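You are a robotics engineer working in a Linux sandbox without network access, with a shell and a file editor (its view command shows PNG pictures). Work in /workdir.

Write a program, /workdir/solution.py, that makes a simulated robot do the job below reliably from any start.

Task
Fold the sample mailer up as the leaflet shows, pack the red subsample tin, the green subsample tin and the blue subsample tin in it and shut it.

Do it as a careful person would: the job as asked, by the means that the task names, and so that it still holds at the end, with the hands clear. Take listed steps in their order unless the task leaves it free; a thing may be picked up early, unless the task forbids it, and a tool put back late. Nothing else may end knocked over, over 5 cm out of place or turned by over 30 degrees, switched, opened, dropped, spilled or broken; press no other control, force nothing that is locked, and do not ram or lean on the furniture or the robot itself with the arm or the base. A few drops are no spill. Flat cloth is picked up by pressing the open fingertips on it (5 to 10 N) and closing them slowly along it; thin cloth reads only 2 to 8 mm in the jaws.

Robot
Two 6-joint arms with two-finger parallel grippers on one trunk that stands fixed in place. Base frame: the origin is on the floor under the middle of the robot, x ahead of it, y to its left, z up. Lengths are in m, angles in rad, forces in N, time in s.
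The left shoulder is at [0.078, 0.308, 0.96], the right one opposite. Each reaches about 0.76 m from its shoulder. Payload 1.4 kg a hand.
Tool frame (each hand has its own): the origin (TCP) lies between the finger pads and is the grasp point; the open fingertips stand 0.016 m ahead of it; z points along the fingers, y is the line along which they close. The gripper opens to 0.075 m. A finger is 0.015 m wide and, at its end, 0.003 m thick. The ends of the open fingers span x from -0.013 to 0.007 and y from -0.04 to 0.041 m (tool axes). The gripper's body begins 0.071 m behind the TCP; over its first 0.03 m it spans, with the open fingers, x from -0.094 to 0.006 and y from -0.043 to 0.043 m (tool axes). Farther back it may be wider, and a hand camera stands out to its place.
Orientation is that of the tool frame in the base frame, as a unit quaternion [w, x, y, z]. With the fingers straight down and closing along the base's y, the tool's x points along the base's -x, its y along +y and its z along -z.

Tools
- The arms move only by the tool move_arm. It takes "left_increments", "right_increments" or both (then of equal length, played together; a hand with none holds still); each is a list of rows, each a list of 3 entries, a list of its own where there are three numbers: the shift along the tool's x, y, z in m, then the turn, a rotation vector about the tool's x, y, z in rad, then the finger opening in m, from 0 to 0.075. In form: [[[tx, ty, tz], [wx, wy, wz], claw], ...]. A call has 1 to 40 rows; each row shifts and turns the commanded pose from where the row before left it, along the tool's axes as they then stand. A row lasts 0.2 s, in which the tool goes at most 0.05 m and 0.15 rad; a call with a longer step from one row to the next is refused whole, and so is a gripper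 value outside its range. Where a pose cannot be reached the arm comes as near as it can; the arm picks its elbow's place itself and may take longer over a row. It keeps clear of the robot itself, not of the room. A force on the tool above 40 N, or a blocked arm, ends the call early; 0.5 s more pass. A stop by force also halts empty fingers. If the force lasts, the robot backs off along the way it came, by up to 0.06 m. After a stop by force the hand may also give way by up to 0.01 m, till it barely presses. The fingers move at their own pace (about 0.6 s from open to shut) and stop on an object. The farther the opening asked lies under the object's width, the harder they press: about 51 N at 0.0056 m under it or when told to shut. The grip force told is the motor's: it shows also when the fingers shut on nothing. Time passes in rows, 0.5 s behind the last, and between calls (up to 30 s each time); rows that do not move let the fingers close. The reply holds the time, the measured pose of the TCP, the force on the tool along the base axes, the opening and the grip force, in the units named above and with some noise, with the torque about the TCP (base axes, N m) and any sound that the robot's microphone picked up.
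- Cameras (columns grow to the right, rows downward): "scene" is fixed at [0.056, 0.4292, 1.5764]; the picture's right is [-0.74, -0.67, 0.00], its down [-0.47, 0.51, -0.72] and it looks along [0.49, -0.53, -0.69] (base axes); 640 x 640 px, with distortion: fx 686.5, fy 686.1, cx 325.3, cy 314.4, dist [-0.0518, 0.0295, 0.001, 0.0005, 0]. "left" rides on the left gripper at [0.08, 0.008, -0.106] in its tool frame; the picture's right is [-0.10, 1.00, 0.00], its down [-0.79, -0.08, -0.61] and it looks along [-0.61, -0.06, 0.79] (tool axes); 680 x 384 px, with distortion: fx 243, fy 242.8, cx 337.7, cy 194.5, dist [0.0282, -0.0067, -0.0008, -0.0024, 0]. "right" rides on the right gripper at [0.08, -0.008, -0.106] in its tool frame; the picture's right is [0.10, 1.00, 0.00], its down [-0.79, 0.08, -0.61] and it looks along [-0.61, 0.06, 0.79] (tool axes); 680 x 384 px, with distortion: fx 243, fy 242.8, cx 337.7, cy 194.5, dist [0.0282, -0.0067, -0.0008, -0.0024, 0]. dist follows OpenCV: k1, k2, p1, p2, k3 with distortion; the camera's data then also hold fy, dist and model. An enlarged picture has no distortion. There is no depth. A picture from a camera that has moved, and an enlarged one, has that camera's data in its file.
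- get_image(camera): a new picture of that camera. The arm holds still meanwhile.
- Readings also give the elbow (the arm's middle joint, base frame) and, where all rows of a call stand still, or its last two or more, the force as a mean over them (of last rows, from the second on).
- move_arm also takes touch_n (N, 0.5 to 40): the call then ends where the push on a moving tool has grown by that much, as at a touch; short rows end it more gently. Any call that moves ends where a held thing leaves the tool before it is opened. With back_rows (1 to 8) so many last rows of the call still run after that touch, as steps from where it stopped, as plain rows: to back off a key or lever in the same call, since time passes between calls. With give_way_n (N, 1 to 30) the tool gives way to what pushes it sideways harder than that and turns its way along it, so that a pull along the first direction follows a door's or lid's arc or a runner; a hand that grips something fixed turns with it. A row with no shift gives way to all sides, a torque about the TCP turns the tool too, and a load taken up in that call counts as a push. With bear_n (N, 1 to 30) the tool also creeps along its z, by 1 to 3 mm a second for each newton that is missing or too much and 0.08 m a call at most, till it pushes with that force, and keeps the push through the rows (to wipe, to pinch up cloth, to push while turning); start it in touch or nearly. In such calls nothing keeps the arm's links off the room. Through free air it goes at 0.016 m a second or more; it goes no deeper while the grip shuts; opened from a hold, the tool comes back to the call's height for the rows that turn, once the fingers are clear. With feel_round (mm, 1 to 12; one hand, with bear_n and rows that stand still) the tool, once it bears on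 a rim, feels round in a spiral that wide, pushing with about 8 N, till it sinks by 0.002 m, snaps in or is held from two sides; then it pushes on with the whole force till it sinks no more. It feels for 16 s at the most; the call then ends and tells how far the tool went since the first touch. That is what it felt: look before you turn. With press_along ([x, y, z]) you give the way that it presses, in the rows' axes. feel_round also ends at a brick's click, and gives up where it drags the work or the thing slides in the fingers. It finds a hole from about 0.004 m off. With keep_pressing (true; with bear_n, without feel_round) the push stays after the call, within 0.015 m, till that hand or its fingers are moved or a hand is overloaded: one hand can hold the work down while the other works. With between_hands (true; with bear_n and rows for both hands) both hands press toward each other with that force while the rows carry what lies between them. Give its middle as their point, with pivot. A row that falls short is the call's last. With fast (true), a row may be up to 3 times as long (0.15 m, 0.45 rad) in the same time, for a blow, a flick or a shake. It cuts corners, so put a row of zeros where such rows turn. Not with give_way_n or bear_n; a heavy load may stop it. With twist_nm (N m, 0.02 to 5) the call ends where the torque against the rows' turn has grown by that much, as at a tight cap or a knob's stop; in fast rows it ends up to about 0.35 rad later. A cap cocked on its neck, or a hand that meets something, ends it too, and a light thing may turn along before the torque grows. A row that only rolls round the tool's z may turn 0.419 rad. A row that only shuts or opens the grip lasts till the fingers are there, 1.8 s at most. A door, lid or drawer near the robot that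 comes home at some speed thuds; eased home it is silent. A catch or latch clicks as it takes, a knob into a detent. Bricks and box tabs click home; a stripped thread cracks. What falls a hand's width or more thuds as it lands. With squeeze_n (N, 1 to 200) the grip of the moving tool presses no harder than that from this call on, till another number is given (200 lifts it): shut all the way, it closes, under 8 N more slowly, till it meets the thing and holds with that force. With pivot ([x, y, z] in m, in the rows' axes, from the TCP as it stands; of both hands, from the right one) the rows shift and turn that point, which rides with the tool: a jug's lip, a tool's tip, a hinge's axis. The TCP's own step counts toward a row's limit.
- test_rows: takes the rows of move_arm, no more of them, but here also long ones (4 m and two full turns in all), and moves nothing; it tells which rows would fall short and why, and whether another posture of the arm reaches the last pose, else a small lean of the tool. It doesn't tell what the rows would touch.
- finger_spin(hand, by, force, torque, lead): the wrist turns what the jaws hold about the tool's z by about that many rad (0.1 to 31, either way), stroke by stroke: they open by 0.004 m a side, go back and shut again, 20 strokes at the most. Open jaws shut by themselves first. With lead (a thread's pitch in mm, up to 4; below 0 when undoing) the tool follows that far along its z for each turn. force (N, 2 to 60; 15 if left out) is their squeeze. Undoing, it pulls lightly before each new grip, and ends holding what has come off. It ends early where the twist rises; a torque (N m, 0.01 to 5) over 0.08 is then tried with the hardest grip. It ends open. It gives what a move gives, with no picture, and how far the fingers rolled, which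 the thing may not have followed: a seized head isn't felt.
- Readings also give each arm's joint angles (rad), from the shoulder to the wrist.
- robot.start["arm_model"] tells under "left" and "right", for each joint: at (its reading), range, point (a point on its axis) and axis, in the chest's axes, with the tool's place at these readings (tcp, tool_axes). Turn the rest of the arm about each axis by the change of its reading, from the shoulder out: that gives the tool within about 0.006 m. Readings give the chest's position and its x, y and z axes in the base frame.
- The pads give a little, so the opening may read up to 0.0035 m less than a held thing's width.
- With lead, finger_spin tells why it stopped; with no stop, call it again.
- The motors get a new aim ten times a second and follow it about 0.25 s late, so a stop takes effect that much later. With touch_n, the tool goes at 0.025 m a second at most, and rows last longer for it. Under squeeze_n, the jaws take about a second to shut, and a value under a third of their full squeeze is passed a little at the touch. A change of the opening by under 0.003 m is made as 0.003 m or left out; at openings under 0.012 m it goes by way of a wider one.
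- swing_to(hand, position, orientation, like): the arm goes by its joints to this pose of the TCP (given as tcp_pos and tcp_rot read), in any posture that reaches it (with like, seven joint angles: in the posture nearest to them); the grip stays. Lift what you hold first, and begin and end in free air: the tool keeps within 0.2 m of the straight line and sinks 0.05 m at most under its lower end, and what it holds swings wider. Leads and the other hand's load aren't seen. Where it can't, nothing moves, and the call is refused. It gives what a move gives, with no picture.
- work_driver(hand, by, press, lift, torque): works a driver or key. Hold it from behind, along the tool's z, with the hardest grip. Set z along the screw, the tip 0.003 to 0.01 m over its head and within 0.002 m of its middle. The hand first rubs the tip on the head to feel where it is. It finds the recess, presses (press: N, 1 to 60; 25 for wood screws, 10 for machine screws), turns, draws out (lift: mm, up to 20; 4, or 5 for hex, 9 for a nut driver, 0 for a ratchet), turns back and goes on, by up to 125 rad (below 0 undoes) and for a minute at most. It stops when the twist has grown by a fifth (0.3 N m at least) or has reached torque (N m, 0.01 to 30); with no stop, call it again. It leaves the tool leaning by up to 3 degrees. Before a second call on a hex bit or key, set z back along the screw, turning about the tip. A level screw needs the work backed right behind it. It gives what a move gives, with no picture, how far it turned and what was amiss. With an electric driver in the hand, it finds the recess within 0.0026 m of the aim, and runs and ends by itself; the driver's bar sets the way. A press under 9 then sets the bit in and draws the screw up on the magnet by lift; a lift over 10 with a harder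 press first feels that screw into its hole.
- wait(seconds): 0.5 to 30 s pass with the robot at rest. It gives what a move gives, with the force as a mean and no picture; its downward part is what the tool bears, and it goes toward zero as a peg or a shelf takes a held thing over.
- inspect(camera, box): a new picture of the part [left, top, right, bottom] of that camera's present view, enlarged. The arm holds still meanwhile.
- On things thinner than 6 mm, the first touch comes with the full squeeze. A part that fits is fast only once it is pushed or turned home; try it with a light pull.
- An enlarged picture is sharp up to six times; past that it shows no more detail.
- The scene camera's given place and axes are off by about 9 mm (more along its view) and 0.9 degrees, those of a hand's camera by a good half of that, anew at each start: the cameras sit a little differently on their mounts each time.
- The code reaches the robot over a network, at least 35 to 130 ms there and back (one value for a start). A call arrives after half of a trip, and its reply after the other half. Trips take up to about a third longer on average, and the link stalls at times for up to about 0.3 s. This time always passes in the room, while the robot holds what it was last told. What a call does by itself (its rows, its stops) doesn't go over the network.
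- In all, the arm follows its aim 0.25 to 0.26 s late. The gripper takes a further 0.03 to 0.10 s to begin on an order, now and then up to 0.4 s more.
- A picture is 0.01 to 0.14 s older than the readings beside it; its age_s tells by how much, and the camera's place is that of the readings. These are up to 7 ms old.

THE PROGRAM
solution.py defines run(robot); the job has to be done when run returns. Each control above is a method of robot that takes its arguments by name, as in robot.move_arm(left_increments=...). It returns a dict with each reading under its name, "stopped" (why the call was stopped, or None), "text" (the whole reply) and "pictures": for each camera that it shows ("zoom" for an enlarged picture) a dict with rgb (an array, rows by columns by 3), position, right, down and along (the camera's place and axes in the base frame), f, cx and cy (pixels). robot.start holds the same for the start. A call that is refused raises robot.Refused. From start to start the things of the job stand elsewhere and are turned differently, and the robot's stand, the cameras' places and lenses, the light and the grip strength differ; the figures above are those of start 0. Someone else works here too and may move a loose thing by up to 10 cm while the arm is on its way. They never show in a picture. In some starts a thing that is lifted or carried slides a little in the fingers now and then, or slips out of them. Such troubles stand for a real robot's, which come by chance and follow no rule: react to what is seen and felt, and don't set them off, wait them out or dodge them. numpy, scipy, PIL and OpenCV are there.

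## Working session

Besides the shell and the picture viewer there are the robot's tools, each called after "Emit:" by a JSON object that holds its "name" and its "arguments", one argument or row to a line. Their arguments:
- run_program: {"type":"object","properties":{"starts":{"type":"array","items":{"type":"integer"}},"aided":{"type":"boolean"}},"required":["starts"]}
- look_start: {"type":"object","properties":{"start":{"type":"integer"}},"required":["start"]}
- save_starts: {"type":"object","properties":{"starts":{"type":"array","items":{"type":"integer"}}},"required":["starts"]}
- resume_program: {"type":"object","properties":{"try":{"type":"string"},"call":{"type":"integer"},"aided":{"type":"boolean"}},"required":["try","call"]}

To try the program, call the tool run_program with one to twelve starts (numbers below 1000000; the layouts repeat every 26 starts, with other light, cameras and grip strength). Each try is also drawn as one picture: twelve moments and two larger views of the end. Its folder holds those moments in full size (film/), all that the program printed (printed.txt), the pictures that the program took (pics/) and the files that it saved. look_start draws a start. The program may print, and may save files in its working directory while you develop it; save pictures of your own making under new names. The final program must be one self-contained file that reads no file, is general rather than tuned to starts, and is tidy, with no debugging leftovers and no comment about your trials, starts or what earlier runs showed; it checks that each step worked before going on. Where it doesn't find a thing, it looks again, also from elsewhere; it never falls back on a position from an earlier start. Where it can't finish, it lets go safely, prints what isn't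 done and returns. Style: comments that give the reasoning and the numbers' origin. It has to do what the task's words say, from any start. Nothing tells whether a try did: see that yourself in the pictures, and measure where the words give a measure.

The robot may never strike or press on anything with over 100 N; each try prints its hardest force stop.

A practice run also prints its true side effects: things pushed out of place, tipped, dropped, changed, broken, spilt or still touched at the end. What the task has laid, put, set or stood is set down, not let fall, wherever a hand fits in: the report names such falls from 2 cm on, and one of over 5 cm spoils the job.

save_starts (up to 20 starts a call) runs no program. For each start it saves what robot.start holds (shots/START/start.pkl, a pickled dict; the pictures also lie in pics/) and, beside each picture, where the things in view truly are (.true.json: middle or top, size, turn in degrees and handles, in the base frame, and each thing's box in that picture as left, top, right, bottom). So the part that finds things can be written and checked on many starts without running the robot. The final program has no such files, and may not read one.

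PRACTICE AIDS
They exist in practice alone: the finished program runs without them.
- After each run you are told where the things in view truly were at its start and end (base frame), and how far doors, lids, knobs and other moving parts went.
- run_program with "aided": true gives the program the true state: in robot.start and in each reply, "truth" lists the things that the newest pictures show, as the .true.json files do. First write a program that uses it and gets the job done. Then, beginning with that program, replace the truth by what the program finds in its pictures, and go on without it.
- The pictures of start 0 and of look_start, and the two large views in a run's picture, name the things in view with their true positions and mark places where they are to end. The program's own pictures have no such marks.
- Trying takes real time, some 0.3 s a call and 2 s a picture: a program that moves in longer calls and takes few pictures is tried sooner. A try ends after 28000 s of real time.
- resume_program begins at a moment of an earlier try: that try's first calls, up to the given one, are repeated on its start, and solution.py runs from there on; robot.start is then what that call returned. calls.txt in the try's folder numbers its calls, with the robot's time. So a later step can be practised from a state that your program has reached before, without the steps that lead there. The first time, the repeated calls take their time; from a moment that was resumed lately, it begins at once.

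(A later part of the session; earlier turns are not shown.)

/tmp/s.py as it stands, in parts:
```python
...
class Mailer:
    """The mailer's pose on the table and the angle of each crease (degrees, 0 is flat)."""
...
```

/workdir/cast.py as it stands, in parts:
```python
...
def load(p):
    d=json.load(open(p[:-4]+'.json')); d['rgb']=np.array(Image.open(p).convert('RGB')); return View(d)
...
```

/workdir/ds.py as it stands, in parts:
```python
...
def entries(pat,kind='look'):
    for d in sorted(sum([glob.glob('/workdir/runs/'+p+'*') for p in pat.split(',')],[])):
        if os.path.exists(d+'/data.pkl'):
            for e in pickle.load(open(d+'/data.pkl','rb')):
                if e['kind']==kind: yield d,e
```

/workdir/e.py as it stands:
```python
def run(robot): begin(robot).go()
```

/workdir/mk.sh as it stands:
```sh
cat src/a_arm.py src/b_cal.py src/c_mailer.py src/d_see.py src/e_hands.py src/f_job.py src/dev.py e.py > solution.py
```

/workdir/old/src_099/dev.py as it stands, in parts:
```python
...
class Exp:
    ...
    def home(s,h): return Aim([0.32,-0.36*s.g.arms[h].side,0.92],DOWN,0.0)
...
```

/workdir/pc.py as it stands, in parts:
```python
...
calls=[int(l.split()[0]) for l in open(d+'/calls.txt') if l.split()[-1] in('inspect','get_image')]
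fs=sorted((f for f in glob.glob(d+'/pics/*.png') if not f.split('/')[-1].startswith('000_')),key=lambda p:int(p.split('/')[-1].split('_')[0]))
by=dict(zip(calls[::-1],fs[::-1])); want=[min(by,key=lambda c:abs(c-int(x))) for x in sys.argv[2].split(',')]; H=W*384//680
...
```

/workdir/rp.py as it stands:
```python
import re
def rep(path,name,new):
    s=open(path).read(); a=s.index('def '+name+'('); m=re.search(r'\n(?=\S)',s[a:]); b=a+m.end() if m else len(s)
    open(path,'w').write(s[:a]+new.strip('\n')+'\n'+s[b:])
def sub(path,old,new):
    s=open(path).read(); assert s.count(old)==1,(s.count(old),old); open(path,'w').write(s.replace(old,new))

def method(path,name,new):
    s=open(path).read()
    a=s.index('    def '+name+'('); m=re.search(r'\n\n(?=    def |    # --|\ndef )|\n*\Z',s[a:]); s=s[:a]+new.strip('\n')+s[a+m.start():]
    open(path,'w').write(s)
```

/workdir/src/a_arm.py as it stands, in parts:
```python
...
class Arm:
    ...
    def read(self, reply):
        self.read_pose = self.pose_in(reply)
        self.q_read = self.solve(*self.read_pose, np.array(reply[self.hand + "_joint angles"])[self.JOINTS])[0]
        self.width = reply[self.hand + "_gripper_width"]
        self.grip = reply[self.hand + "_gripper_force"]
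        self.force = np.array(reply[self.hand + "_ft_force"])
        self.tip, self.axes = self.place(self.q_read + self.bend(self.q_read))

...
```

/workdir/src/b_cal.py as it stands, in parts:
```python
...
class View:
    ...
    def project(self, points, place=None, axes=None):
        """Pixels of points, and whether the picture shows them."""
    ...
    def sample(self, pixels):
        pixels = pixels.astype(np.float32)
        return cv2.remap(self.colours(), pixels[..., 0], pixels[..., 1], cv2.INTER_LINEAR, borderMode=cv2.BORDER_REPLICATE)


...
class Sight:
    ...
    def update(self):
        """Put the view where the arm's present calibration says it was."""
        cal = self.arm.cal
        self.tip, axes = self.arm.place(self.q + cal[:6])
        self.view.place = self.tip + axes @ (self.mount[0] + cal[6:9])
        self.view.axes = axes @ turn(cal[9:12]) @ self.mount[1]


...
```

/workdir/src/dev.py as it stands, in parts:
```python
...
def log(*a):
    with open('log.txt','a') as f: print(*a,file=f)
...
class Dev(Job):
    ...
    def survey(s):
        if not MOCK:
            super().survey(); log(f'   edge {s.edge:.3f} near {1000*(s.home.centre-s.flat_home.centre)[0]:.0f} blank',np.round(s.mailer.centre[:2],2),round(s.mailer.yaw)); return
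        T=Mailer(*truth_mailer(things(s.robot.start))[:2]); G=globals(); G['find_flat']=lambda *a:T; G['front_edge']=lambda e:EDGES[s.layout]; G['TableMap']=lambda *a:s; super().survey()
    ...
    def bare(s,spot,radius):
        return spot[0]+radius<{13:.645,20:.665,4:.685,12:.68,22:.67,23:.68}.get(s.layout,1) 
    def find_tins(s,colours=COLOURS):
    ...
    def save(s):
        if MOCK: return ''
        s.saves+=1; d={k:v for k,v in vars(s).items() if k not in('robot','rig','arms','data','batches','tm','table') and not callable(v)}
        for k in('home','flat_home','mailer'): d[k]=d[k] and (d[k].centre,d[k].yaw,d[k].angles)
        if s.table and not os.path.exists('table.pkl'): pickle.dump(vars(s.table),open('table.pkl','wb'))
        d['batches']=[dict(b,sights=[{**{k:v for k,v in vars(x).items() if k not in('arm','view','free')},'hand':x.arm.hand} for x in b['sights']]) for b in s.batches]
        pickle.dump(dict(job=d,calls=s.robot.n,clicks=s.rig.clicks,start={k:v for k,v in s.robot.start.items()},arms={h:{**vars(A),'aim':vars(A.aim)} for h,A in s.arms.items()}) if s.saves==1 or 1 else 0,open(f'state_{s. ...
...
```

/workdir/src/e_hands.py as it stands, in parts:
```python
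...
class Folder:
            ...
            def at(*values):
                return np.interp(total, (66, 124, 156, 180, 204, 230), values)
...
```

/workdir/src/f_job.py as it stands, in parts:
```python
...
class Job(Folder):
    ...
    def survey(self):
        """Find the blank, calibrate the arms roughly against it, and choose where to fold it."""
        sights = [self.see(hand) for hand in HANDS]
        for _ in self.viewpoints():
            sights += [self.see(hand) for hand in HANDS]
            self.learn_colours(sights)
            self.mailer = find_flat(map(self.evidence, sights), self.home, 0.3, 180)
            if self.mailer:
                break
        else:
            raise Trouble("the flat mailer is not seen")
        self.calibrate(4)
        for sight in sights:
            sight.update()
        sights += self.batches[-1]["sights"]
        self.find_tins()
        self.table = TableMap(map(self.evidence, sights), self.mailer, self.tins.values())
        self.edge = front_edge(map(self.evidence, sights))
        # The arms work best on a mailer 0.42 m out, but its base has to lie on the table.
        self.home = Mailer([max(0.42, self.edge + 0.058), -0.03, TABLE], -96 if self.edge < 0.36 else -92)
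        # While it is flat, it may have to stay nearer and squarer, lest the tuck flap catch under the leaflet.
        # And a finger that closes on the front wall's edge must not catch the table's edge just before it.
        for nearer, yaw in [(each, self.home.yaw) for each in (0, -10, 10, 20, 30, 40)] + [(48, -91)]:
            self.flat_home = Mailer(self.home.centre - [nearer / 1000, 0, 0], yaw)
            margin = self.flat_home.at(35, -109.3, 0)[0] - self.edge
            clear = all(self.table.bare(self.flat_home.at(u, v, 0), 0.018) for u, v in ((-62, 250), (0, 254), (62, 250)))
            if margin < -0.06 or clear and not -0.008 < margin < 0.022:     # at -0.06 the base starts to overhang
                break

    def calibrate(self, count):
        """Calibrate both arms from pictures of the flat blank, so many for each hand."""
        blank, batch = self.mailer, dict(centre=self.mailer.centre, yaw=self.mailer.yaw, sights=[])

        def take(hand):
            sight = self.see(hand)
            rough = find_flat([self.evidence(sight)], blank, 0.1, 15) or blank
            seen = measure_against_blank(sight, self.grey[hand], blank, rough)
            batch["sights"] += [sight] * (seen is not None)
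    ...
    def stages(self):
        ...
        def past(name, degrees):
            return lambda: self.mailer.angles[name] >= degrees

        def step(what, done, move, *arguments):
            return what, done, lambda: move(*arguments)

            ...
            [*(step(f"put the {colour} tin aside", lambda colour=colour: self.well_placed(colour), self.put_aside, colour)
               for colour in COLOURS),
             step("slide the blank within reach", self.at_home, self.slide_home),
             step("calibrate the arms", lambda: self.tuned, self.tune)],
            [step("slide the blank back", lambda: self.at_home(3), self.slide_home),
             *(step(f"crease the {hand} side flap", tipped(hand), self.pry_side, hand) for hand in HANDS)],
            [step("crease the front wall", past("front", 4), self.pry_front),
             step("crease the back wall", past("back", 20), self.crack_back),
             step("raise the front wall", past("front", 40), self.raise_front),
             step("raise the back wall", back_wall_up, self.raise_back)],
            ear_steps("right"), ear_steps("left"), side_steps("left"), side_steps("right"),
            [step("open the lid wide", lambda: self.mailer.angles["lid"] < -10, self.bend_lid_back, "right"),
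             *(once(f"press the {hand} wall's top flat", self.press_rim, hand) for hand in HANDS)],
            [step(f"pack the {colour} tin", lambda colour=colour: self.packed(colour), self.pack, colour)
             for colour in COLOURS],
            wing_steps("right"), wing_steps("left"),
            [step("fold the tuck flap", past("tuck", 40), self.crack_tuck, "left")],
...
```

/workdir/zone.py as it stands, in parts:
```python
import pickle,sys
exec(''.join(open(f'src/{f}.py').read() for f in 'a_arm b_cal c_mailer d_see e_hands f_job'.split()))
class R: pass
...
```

View /workdir/v/m.png

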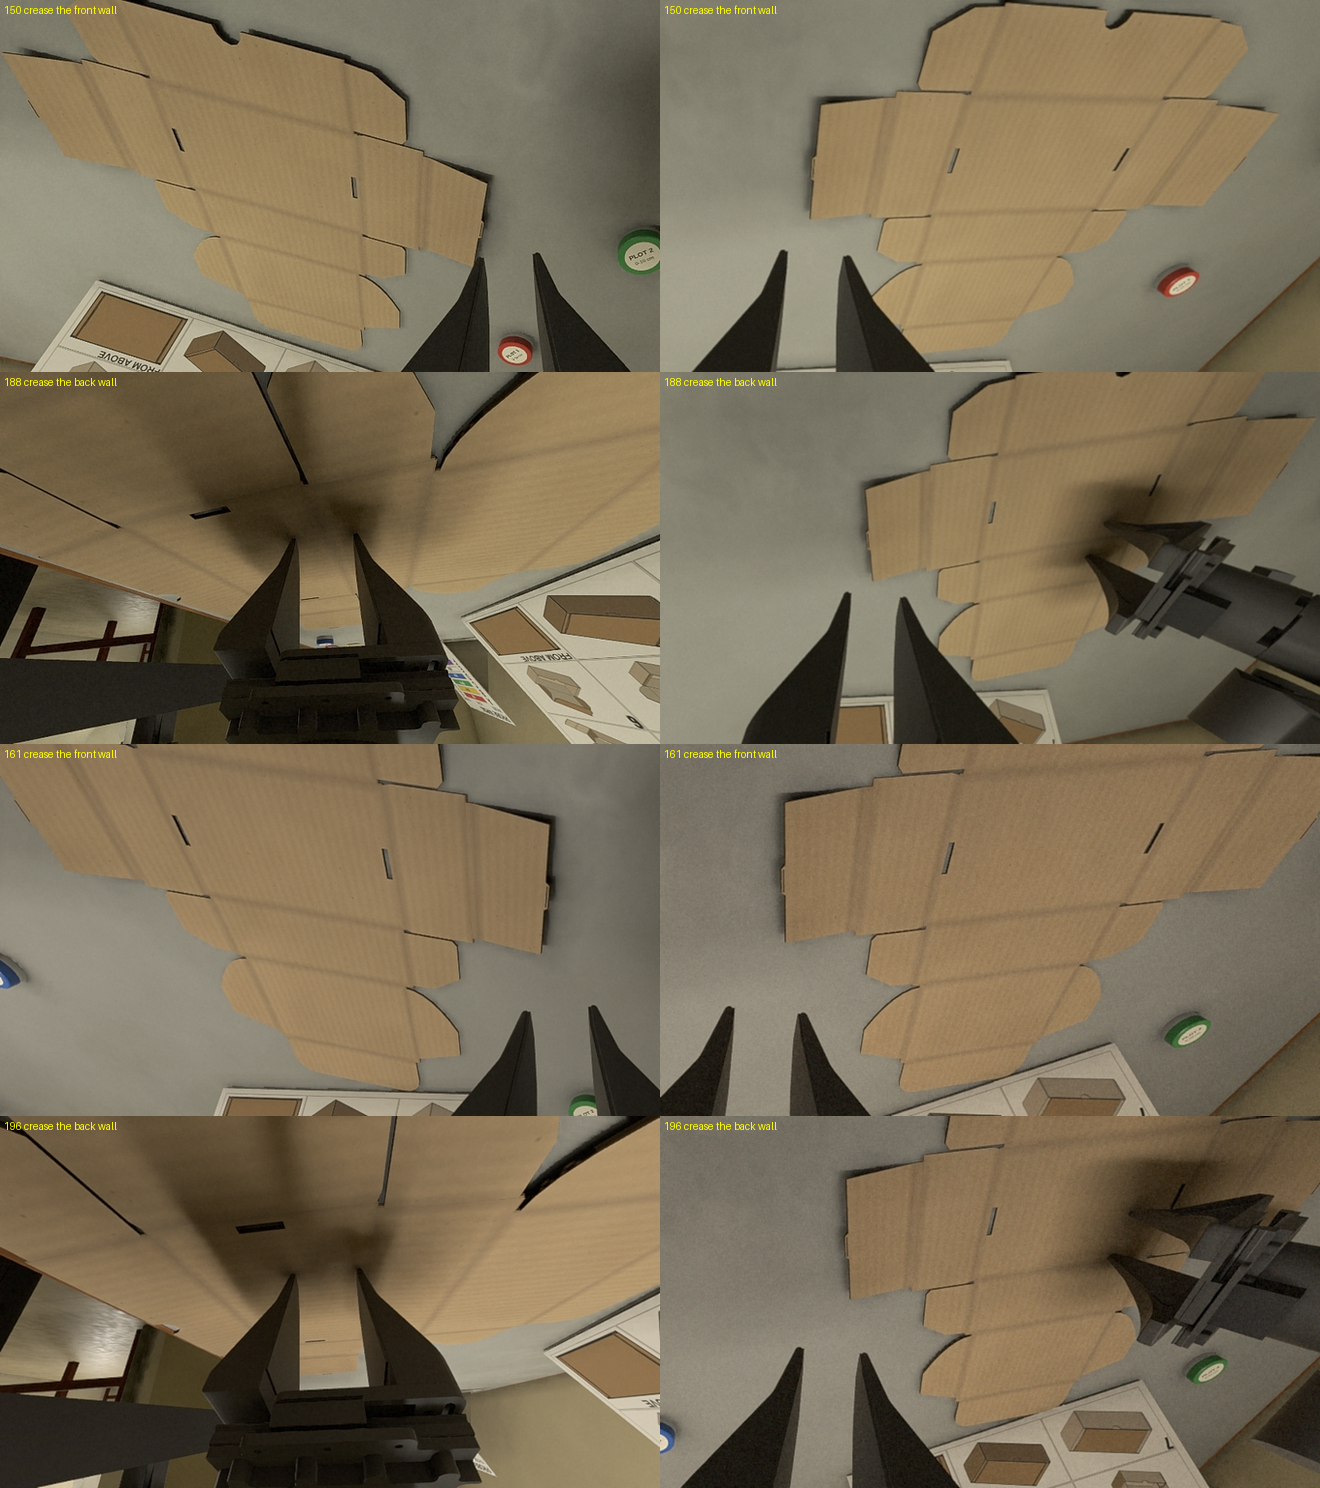

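```bash
cd /workdir && sed -n 1,60p src/b_cal.py; sed -n 1,75p src/d_see.py
```

```text
# ---------------------------------------------------------------- pictures

class View:
    """A picture with its camera's place and axes (columns: right, down, along)."""

    def __init__(self, picture):
        self.picture, self.size = picture, np.array(picture["rgb"].shape[1::-1])
        self.place = np.array(picture["position"], float)
        self.axes = Rotation.from_matrix(np.array([picture[k] for k in ("right", "down", "along")]).T).as_matrix()

    def project(self, points, place=None, axes=None):
        """Pixels of points, and whether the picture shows them."""
        pic = self.picture
        local = (points - (self.place if place is None else place)) @ (self.axes if axes is None else axes)
        depth = np.maximum(local[..., 2], 0.2 * np.linalg.norm(local, axis=-1))     # what lies behind goes far aside
        x, y = local[..., 0] / depth, local[..., 1] / depth
        if "dist" in pic:
            k1, k2, p1, p2, k3 = pic["dist"]
            r2 = np.minimum(x * x + y * y, 3)       # the lens model holds to the picture's corners only
            gain = 1 + r2 * (k1 + r2 * (k2 + r2 * k3))
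            x, y = x * gain + 2 * p1 * x * y + p2 * (r2 + 2 * x * x), y * gain + p1 * (r2 + 2 * y * y) + 2 * p2 * x * y
        pixels = np.stack([pic["cx"] + pic["f"] * x, pic["cy"] + pic.get("fy", pic["f"]) * y], -1)
        return pixels, ((pixels > 3) & (pixels < self.size - 4)).all(-1)

    def rays(self, pixels):
        """The directions in which pixels look, scaled to a depth of 1."""
        pic = self.picture
        lens = np.array([[pic["f"], 0, pic["cx"]], [0, pic.get("fy", pic["f"]), pic["cy"]], [0, 0, 1]])
        flat = cv2.undistortPoints(np.r_[pixels, [[0.0, 0.0]]][:, None], lens, np.array(pic.get("dist", [0.0] * 4)))
        return np.c_[flat[:-1, 0], np.ones(len(pixels))] @ self.axes.T

    def box_round(self, points):
        """The part of the picture, of its own shape and at least a fifth as wide, that frames these points."""
        pixels = np.clip(self.project(points.reshape(-1, 3))[0], 0, self.size)
        first, last = pixels.min(0), pixels.max(0)
        half = np.clip(((last - first) / self.size).max() + 0.04, 0.2, 0.99) * self.size / 2
        middle = np.clip((first + last) / 2, half, self.size - 1 - half)
        return np.r_[middle - half, middle + half].astype(int).tolist()

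    def colours(self):
        """The picture with its grain smoothed away."""
        return cv2.GaussianBlur(self.picture["rgb"].astype(np.float32), (0, 0), 0.7)

    def sample(self, pixels):
        pixels = pixels.astype(np.float32)
        return cv2.remap(self.colours(), pixels[..., 0], pixels[..., 1], cv2.INTER_LINEAR, borderMode=cv2.BORDER_REPLICATE)


# Straight cut edges of the flat blank's right half (mm), card on their left hand.
FLAT_EDGES = [[(10.7, -109.3), (90, -109.3)],
              [(91, -107.3), (112.5, -105.7), (136.7, -91.5), (136.7, -58.5)],
              [(137, -52.7), (151.8, -52.7)], [(153, -48.5), (213.7, -46), (213.7, -10)],
              [(213.7, 10), (213.7, 46), (153, 48.5)], [(151.8, 52.7), (137, 52.7)],
              [(136.7, 58.5), (136.7, 91.5), (112.5, 105.7), (100, 106.6)],
              [(106.4, 123.6), (115.4, 132.1), (130.2, 154.2), (130.2, 185.7), (83, 201.7)],
              [(76.7, 210), (76.7, 238)], [(55, 260), (0, 260)],
              [(84, -11), (84, 11)], [(88.7, 11), (88.7, -11)]]
CARD = 0.0028       # thickness of the card (m)


# ---------------------------------------------------------------- seeing the folds

def outline_samples(spacing=8.0):
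    """Points along both faces' edges of all panels: panel, place (mm), direction, and whether on its crease."""
    rows = []
    for number, (name, (parent, way, crease, outline)) in enumerate(PANELS.items()):
        children = [(way, crease) for mother, way, crease, _ in PANELS.values() if mother == name]
        for a, b in zip(np.array(outline), np.roll(outline, -1, 0)):
            count, middle = max(1, round(np.linalg.norm(b - a) / spacing)), (a + b) / 2
            if not any(abs(middle @ way - crease) < 0.5 for way, crease in children):
                creased = parent is not None and abs(middle @ way - crease) < 0.5
                rows += [(number, [*(a + (b - a) * (k + 0.5) / count), face], [*(b - a) / count, 0], creased)
                         for k in range(count) for face in (1.4, -1.4)]
    return [np.array(column) for column in zip(*rows)]


EDGE_PANEL, EDGE_PLACE, EDGE_ALONG, EDGE_CREASED = outline_samples()
# Every outline is given ten corners, by splitting its last side, so that all are worked on at once.
OUTLINES = np.array([[(*corner, 0) for corner in [*outline, *np.linspace(outline[-1], outline[0], 12 - len(outline))[1:-1]]]
                     for *_, outline in PANELS.values()]) / 1000


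class Shape:
    """The mailer's panels and edges in the base frame."""

    def __init__(self, mailer):
        axes, origins = (np.array(column) for column in zip(*map(mailer.frame, PANELS)))
        self.corners = OUTLINES @ axes.transpose(0, 2, 1) + origins[:, None]
        self.normals = axes[:, :, 2]
        self.points = np.einsum("nij,nj->ni", axes[EDGE_PANEL], EDGE_PLACE / 1000) + origins[EDGE_PANEL]
        self.along = np.einsum("nij,nj->ni", axes[EDGE_PANEL], EDGE_ALONG / 1000)
        # A crease shows as an edge only once it is bent, and less surely than a cut.
        bent = np.abs([mailer.angles[name] for name in PANELS])[EDGE_PANEL]
        self.weights = np.where(EDGE_CREASED, np.clip((bent - 15) / 30, 0, 0.7), 1)

    def across(self, eye, rays):
        """Per panel, which rays from the eye pass through it; and how far each panel's plane is from the eye."""
        corners = self.corners - eye
        heights = (corners[:, 0] * self.normals).sum(1)
        sides = np.cross(corners, np.roll(corners, -1, 1)) * np.sign(heights)[:, None, None]
        return (sides.transpose(1, 0, 2).astype(np.float32) @ rays.T.astype(np.float32)).min(0) > 0, heights


def hand_parts(opening):
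    """Convex point sets that hold a hand's four finger pieces, its body, its wrist and its camera,
    from the point between the fingertips in tool axes (m)."""
    def box(*spans):
        return np.array(list(itertools.product(*spans))) / 1000

    half = opening * 500
    fingers = [np.concatenate([box((8, wide), (side * (half - 2), side * (half + thick)), (back,)) for back, wide, thick in pair])
               for side in (1, -1) for pair in (((3, -8, 4), (-40, -42, 15)), ((-40, -42, 15), (-62, -96, 29)))]
    return fingers + [box((12, -96), (-50, 50), (-68, -110)), box((-38, 38), (-38, 38), (-100, -280)),
                      box((0, 108), (-24, 24), (-112, -155))]


def hand_hulls(arm, own):
    """The parts of a hand that its own camera, or the other one, may have in its picture."""
    return [arm.tip + part @ arm.axes.T for part in hand_parts(arm.width)[:5 if own else None]]


def clearance(mailer, aims):
    """How far a hand keeps from the mailer's edges on its way through these aims (m)."""
    points, gaps = Shape(mailer).points, []
    for aim in (a.toward(b, share) for a, b in zip(aims, aims[1:]) for share in np.linspace(0, 1, 10)):
        local = (points - aim.tip) @ aim.axes
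        gaps += [np.linalg.norm(local - np.clip(local, part.min(0), part.max(0)), axis=1).min()
                 for part in hand_parts(aim.opening)]
    return min(gaps)


def tints(rgb):
    """Redness and, as its imaginary part, yellowness: log ratios of the channels, which shade leaves nearly alone."""
```

```bash
cd /workdir && cat > top.py <<'E'
"""python3 top.py run:call ... : the table from above, round the tuck flap"""
import sys,glob,pickle,json,numpy as np,cv2
from PIL import Image
G={}; exec(''.join(open(f'src/{f}.py').read() for f in('a_arm','b_cal','c_mailer')),G)
tiles=[]
for a in sys.argv[1:]:
    run,c=a.split(':'); d=glob.glob('runs/'+run)[0]; D=[e for e in pickle.load(open(d+'/data.pkl','rb')) if e['kind']=='look']
    e=min(D,key=lambda e:abs(e['call']-int(c)))
    fs=sorted((f for f in glob.glob(d+'/pics/*.png') if not f.split('/')[-1].startswith('000_')),key=lambda p:int(p.split('/')[-1].split('_')[0]))
    xs=np.arange(.72,.56,-.0005); ys=np.arange(.14,-.18,-.0005); P=np.stack([*np.meshgrid(xs,ys,indexing='ij'),np.full((len(xs),len(ys)),.7415)],-1); out=[]
    for i,place,axes in e['views'][:2]:
        p=json.load(open(fs[i][:-4]+'.json')); p['rgb']=np.array(Image.open(fs[i]).convert('RGB')); v=G['View'](p); v.place,v.axes=place,axes
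        px,ok=v.project(P); out.append(np.where(ok[...,None],v.sample(px),np.nan))
    im=np.nan_to_num(np.nanmax(out,0)).astype(np.uint8).copy()
    for x in np.arange(.58,.72,.02): r=int((.72-x)/.0005); cv2.line(im,(0,r),(30,r),(255,0,0)); cv2.putText(im,f'{x:.2f}',(32,r+4),0,.4,(255,0,0))
    for y in (.1,0,-.1): r=int((.14-y)/.0005); cv2.line(im,(r,300),(r,320),(255,0,0))
    cv2.putText(im,a+f" L{int(run.split('start')[1])%26}",(330,310),0,.5,(255,255,0)); tiles.append(im)
tiles+=[tiles[0]*0]*(len(tiles)%2)
Image.fromarray(np.vstack([np.hstack(tiles[i:i+2]) for i in range(0,len(tiles),2)])).save('v/m.png')
E
for d in runs/14[0-9]_* runs/13[0-9]_* runs/151_*; do n=${d##*start}; l=$((n%26)); case $l in 4|12|13|20|22|23) echo $d L$l $(grep -o "edge.*near [-0-9]*" $d/log.txt 2>/dev/null) $(grep -m1 "crease the back" $d/log.txt 2>/dev/null) $(grep -c "crease the back" $d/log.txt 2>/dev/null) $(ls $d/pics 2>/dev/null | wc -l);; esac; done
```

```text
runs/141_start108 L4 edge 0.244 near 0 192 crease the back wall 1 386
runs/144_start134 L4 edge 0.244 near 0 182 crease the back wall 1 396
runs/148_start142 L12 edge 0.232 near 0 160 crease the back wall 1 360
runs/148_start143 L13 edge 0.238 near 45 170 crease the back wall 4 372
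runs/148_start150 L20 edge 0.242 near 20 177 crease the back wall 1 390
runs/148_start153 L23 edge 0.252 near 0 143 crease the back wall 1 354
runs/149_start143 L13 0 70
runs/132_start91 L13 edge 0.238 near 45 167 crease the back wall 4 390
runs/132_start98 L20 edge 0.242 near 10 190 crease the back wall 1 356
runs/151_start160 L4 edge 0.244 near 0 175 crease the back wall 1 402
runs/151_start168 L12 edge 0.232 near 0 167 crease the back wall 1 368
runs/151_start169 L13 edge 0.238 near 48 161 crease the back wall 2 400
runs/151_start176 L20 edge 0.244 near 10 202 crease the back wall 1 376
runs/151_start178 L22 edge 0.242 near 0 150 crease the back wall 2 342
runs/151_start195 L13 edge 0.238 near 48 192 crease the back wall 1 376
runs/151_start221 L13 edge 0.238 near 48 175 crease the back wall 1 364
```

```bash
cd /workdir && python3 top.py 151_start169:161 151_start195:192 151_start176:202 151_start178:150 151_start160:175 151_start168:167 148_start153:143 148_start150:177
```

```text
/workdir/top.py:14: RuntimeWarning: All-NaN axis encountered
  im=np.nan_to_num(np.nanmax(out,0)).astype(np.uint8).copy()
```

View /workdir/v/m.png

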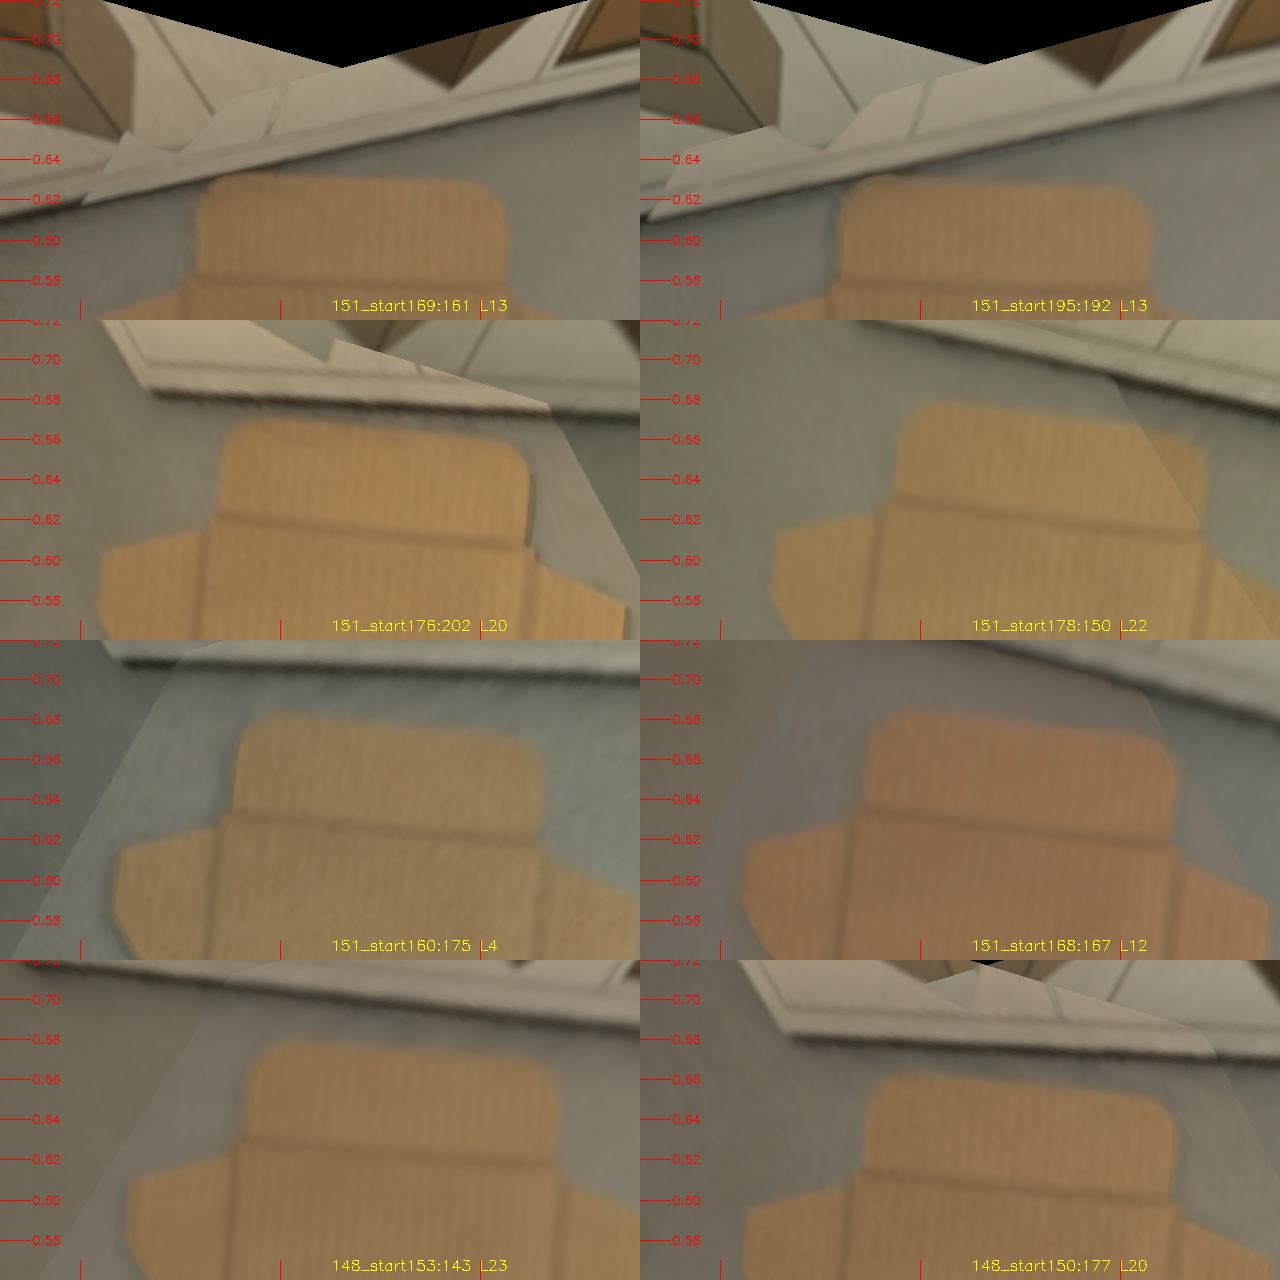

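```bash
cd /workdir && python3 - <<'E'
import glob,re,pickle,numpy as np
fr=[];cb=[]
for d in sorted(glob.glob('runs/1[2-5]?_start*')):
    try: L=re.sub(r'\n +',' | ',open(d+'/log.txt').read()).split('\n')
    except OSError: continue
    if 'find the mailer' not in L[0]: continue
    prev=None
    for l in L:
        m=re.findall(r'M(-?\d+),(-?\d+),(-?\d+)',l); m=np.array(m[-1],int) if m else prev
        if 'crease the back' in l:
            b=re.findall(r' bw=(-?\d+)',l); dm=m-prev
            cb.append(int(b[-1]) if b else -1)
            if not b or int(b[-1])<24 or abs(dm[:2]).max()>8 or abs(dm[2])>4: print(d,'L',int(d.split('start')[1])%26,dm,b,l[:100] if 'STOP' in l else '')
        if 'raise the front' in l:
            b=re.findall(r' fw=(-?\d+)',l); fr.append(int(b[-1]) if b else -1)
            if not b or int(b[-1])<46: print('   front',d,'L',int(d.split('start')[1])%26,b)
        prev=m
print(len(cb),sorted(cb)); print(sorted(fr))
for run,lo,hi in(('151_start169',240,262),('151_start178',150,188)):
  for m in pickle.load(open(f'runs/{run}/moves.pkl','rb')):
    if lo<m['call']<=hi and (run[-3:]=='169' or m['call']>172): print(m['call'],m['h'][0],m['by'][0][:8],np.round(m['at']*1000).astype(int),np.round(m['tip']*1000).astype(int),np.round(m['F']).astype(int))
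E
```

```text
runs/121_start30 L 4 [ 6 -9  4] ['2'] 
runs/121_start39 L 13 [0 1 1] ['2'] 
runs/121_start39 L 13 [1 1 0] ['2'] 
runs/121_start39 L 13 [ 0 -1  0] ['10'] 
runs/121_start39 L 13 [-1 -1  0] ['2', '11'] 
runs/121_start39 L 13 [0 0 0] [] 
runs/123_start56 L 4 [ 7 -5  4] ['7'] 
runs/128_start37 L 11 [ 5 -7  4] ['6'] 
   front runs/128_start44 L 18 ['9']
   front runs/128_start44 L 18 ['9']
   front runs/128_start44 L 18 ['9']
runs/128_start45 L 19 [-1  0  0] [] 210 crease the back wall | STOP 215 row 5 (left hand): force at 40 N (the reading | TROUBLE 215 stop
runs/128_start48 L 22 [  6 -19   8] ['0'] 
runs/132_start81 L 3 [ 6 -3  6] ['25'] 
runs/132_start91 L 13 [1 1 2] ['2'] 
runs/132_start91 L 13 [0 0 0] ['2'] 
runs/132_start91 L 13 [ 1 -1  0] ['18'] 
   front runs/144_start132 L 2 ['13']
   front runs/144_start132 L 2 ['14']
   front runs/144_start132 L 2 ['14']
   front runs/144_start132 L 2 ['8']
   front runs/144_start132 L 2 []
   front runs/144_start132 L 2 []
   front runs/144_start132 L 2 []
   front runs/144_start132 L 2 []
   front runs/144_start132 L 2 []
   front runs/144_start132 L 2 []
   front runs/144_start132 L 2 []
   front runs/148_start141 L 11 []
runs/148_start143 L 13 [2 2 2] ['2'] 
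runs/148_start143 L 13 [0 0 0] ['2'] 
runs/148_start143 L 13 [1 0 0] ['18'] 
runs/151_start169 L 13 [1 2 2] ['2'] 
   front runs/151_start169 L 13 ['41']
   front runs/151_start169 L 13 []
   front runs/151_start169 L 13 []
runs/151_start178 L 22 [  7 -14   9] ['3'] 
100 [-1, -1, 0, 2, 2, 2, 2, 2, 2, 2, 2, 3, 6, 7, 10, 11, 18, 18, 25, 27, 28, 28, 29, 29, 29, 30, 30, 30, 30, 30, 30, 30, 30, 30, 30, 30, 30, 30, 30, 30, 30, 30, 30, 31, 31, 31, 31, 31, 31, 31, 31, 31, 31, 31, 31, 31, 31, 31, 31, 31, 31, 31, 31, 31, 31, 31, 31, 31, 31, 31, 31, 31, 32, 32, 32, 32, 32, 32, 32, 32, 32, 32, 32, 32, 32, 32, 32, 32, 33, 33, 33, 33, 33, 33, 34, 34, 34, 34, 34, 34]
[-1, -1, -1, -1, -1, -1, -1, -1, -1, -1, 8, 9, 9, 9, 13, 14, 14, 41, 48, 48, 48, 48, 48, 49, 49, 49, 49, 50, 50, 50, 50, 50, 50, 50, 50, 50, 50, 50, 50, 50, 50, 50, 50, 50, 51, 51, 51, 51, 51, 51, 51, 51, 51, 51, 51, 51, 51, 51, 51, 51, 51, 51, 51, 51, 51, 51, 51, 51, 52, 52, 52, 52, 52, 52, 52, 52, 52, 52, 52, 52, 52, 52, 52, 52, 52, 52, 52, 52, 53, 53, 53, 53, 53, 53, 53, 53, 54, 55]
241 r slip_und [262 -71 807] [2 2 1] [3 4 0]
242 r raise_fr [262 -71 753] [ 0  0 -1] [1 0 3]
242 r slip_und [262 -71 753] [ 0  0 -1] [1 0 3]
243 r raise_fr [262 -71 747] [ 0 -1 -1] [1 0 4]
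244 r raise_fr [275 -71 747] [-12  -1  -1] [-7 -4  6]
245 r raise_fr [262 -71 748] [-4 -7 -3] [ 3  3 -3]
246 r raise_fr [275 -71 748] [-2 -1 -1] [-3 -3  2]
247 r <lambda> [275 -71 748] [ 1  0 -1] [-4 -2  2]
248 r raise_fr [278 -70 753] [-2 -2 -1] [-5 -2 -5]
249 r raise_fr [280 -70 760] [-2 -2 -1] [-4  0 -5]
250 r raise_fr [284 -70 767] [-4 -2 -2] [-5  0 -7]
251 r raise_fr [287 -70 772] [-5 -3 -3] [-6 -1 -8]
252 r raise_fr [291 -70 775] [-4 -3 -1] [-5  2 -6]
253 r raise_fr [296 -71 780] [-5 -2 -1] [-4  4 -2]
254 r raise_fr [298 -71 782] [-2 -1  0] [-3  4 -2]
255 r raise_fr [309 -72 791] [2 1 1] [-2  1 -2]
256 r raise_fr [322 -72 797] [5 0 4] [-3  2  2]
257 r raise_fr [339 -72 797] [12  3 12] [0 0 3]
258 r <lambda> [302 -72 785] [5 4 2] [-2 -4  0]
259 r <lambda> [274 -70 813] [ 3 -2  1] [-1  0 -4]
260 r stand_ba [ 350 -285  925] [-1  1 -1] [-6  0 -2]
173 r crack_ba [355 -93 829] [7 3 2] [-1  1 -5]
174 r crack_ba [355 -93 829] [7 2 3] [-1  0 -5]
175 r crack_ba [374 -95 849] [-1  1 -2] [-2  2 -4]
176 r crack_ba [395 -98 866] [-4  1 -2] [-6 -2 -1]
177 r crack_ba [ 420 -101  879] [-6  0 -2] [-6 -3 -1]
178 r crack_ba [ 420 -101  879] [-4  0 -2] [-7 -3 -1]
179 r crack_ba [ 454 -105  889] [ 1 -1 -1] [-8 -2 -2]
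181 r <lambda> [319 -88 866] [ 1 -1  1] [ 0  0 -4]
182 r stand_ba [ 350 -285  925] [-3  1  1] [-6  2 -2]
183 l press_do [441   0 781] [-3  1 -1] [ 5 -1 -2]
184 l crack_ba [441   0 753] [-3  1 -1] [-1  0  3]
185 l press_do [441   0 753] [ 0 -1 -1] [-7  3  2]
186 l crack_ba [441   0 746] [ 4 -1  2] [-1 -2 26]
```

```bash
cd /workdir && python3 - <<'E'
from rp import sub
s=open('src/f_job.py').read()
a=s.index("        # While it is flat, it may have to stay nearer"); b=s.index("    def calibrate(self, count):")
s=s[:a]+'''        self.flat_home = self.room_for_blank()

    def room_for_blank(self):
        """Where the blank is to lie while it is flat: at home, or else nearer and aside, so that
        its tuck flap keeps 12 mm off the leaflet, under whose foot it would catch."""
        def workable(pose):
            # Past -0.06 the base would overhang. Around 0 a finger that closes on the front wall catches the table's edge.
            margin = pose.at(35, -109.3, 0)[0] - self.edge
            return -0.06 < margin < -0.008 or margin > 0.022

        def room(pose):
            return sum(all(self.table.bare(pose.at(u, v, 0), radius) for u, v in ((-62, 250), (0, 250), (62, 250)))
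                       for radius in (0.01, 0.014, 0.018, 0.022))

        poses = [Mailer(self.home.centre - [nearer, 0, 0], self.home.yaw) for nearer in (0, -0.01, 0.01, 0.02, 0.03, 0.04)]
        poses += [Mailer(self.home.centre - [0.047, aside, 0], -91) for aside in (0, 0.06, -0.06)]
        return max(filter(workable, poses), key=room)

'''+s[b:]
open('src/f_job.py','w').write(s)
sub('src/f_job.py','''             step("raise the front wall", past("front", 40), self.raise_front),''','''             step("raise the front wall", lambda: past("front", 40)() or past("back", 60)(), self.raise_front),''')
sub('src/dev.py','''near {1000*(s.home.centre-s.flat_home.centre)[0]:.0f}''','''near {np.round(1000*(s.home.centre-s.flat_home.centre)[:2]).astype(int)}''')
sub('src/dev.py','''        return spot[0]+radius<{13:.645,20:.665,4:.685,12:.68,22:.67,23:.68}.get(s.layout,1) ''','''        return spot[0]+radius<{13:.635-.19*spot[1],20:.675+.06*spot[1],4:.7,12:.72+.22*spot[1],22:.71+.22*spot[1],23:.7+.1*spot[1]}.get(s.layout,1)''')
E
cat > rb.py <<'E'
import glob,pickle,re,numpy as np
G={'__name__':'x'}; exec(''.join(open(f'src/{f}.py').read() for f in('a_arm','b_cal','c_mailer','d_see','e_hands','f_job')),G)
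R={}
for f in sorted(glob.glob('runs/1[2-5]?_start*/table.pkl')):
    d=f[:-10]; m=re.search(r'edge (0\.\d+) near (-?\d+)',open(d+'/log.txt').read())
    if not m: continue
    J=G['Job'].__new__(G['Job']); J.table=G['TableMap'].__new__(G['TableMap']); vars(J.table).update(pickle.load(open(f,'rb'))); J.edge=float(m[1])
    J.home=G['Mailer']([max(0.42,J.edge+0.058),-0.03,.74],-96 if J.edge<.36 else -92)
    p=J.room_for_blank(); R.setdefault(int(d.split('start')[1])%26,[]).append(f"{m[2]}>{1000*(J.home.centre-p.centre)[0]:.0f}"+(f",{1000*(J.home.centre-p.centre)[1]:.0f}" if p.yaw==-91 else ''))
for k in sorted(R): print(k,*R[k])
E
python3 rb.py; sh mk.sh;  python3 mock.py 13,20 2>&1 | tail -20
```

```text
0 0>0 0>0 0>0 0>0 0>0
1 0>0 0>0 0>0 0>0
2 -10>-10 -10>-10
3 -10>-10 -10>-10 -10>-10
4 0>0 0>0 0>0 0>0
5 0>0 0>0
6 0>0 0>0 0>0
7 0>0 0>0 0>0 0>0
8 0>0 0>0
9 0>0 0>0
10 0>0 0>0
11 0>0 0>0
12 0>0 0>0 0>0
13 45>47,60 45>47,60 45>47,60 48>47,60 48>47,60 48>47,60
14 0>0 0>0
15 -10>-10
16 0>0 0>0 0>0
17 0>0 0>0 0>0 0>0 0>0
18 0>0 0>0 0>0 0>0
19 -10>-10 -10>-10
20 10>20 10>20 20>20 10>10
21 0>0
22 0>0 0>0
23 0>0 0>0
24 0>0
25 0>0 0>0 0>0 0>0 0>0
13 ok calls 478 time 1066 rows 3433 pics 104
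    raise_back>raise_back:r lean 4
20 ok calls 488 time 1092 rows 3535 pics 108
```

```bash
cd /workdir && python3 - <<'E'
from rp import sub
sub('src/f_job.py','''        poses += [Mailer(self.home.centre - [0.047, aside, 0], -91) for aside in (0, 0.06, -0.06)]''','''        poses += [Mailer(self.home.centre - [nearer, aside, 0], -91) for aside in (0, 0.06, -0.06) for nearer in (0.04, 0.047)]''')
E
python3 rb.py | grep -E "^(13|20) "; echo 'def run(robot): begin(robot).go(4)' > e.py; sh mk.sh;  python3 mock.py 13 2>&1 | tail -20
```

```text
13 45>40,60 45>40,60 45>40,60 48>40,60 48>40,60 48>40,60
20 10>20 10>20 20>20 10>10
13 ok calls 478 time 1066 rows 3433 pics 104
    raise_back>raise_back:r lean 4
```

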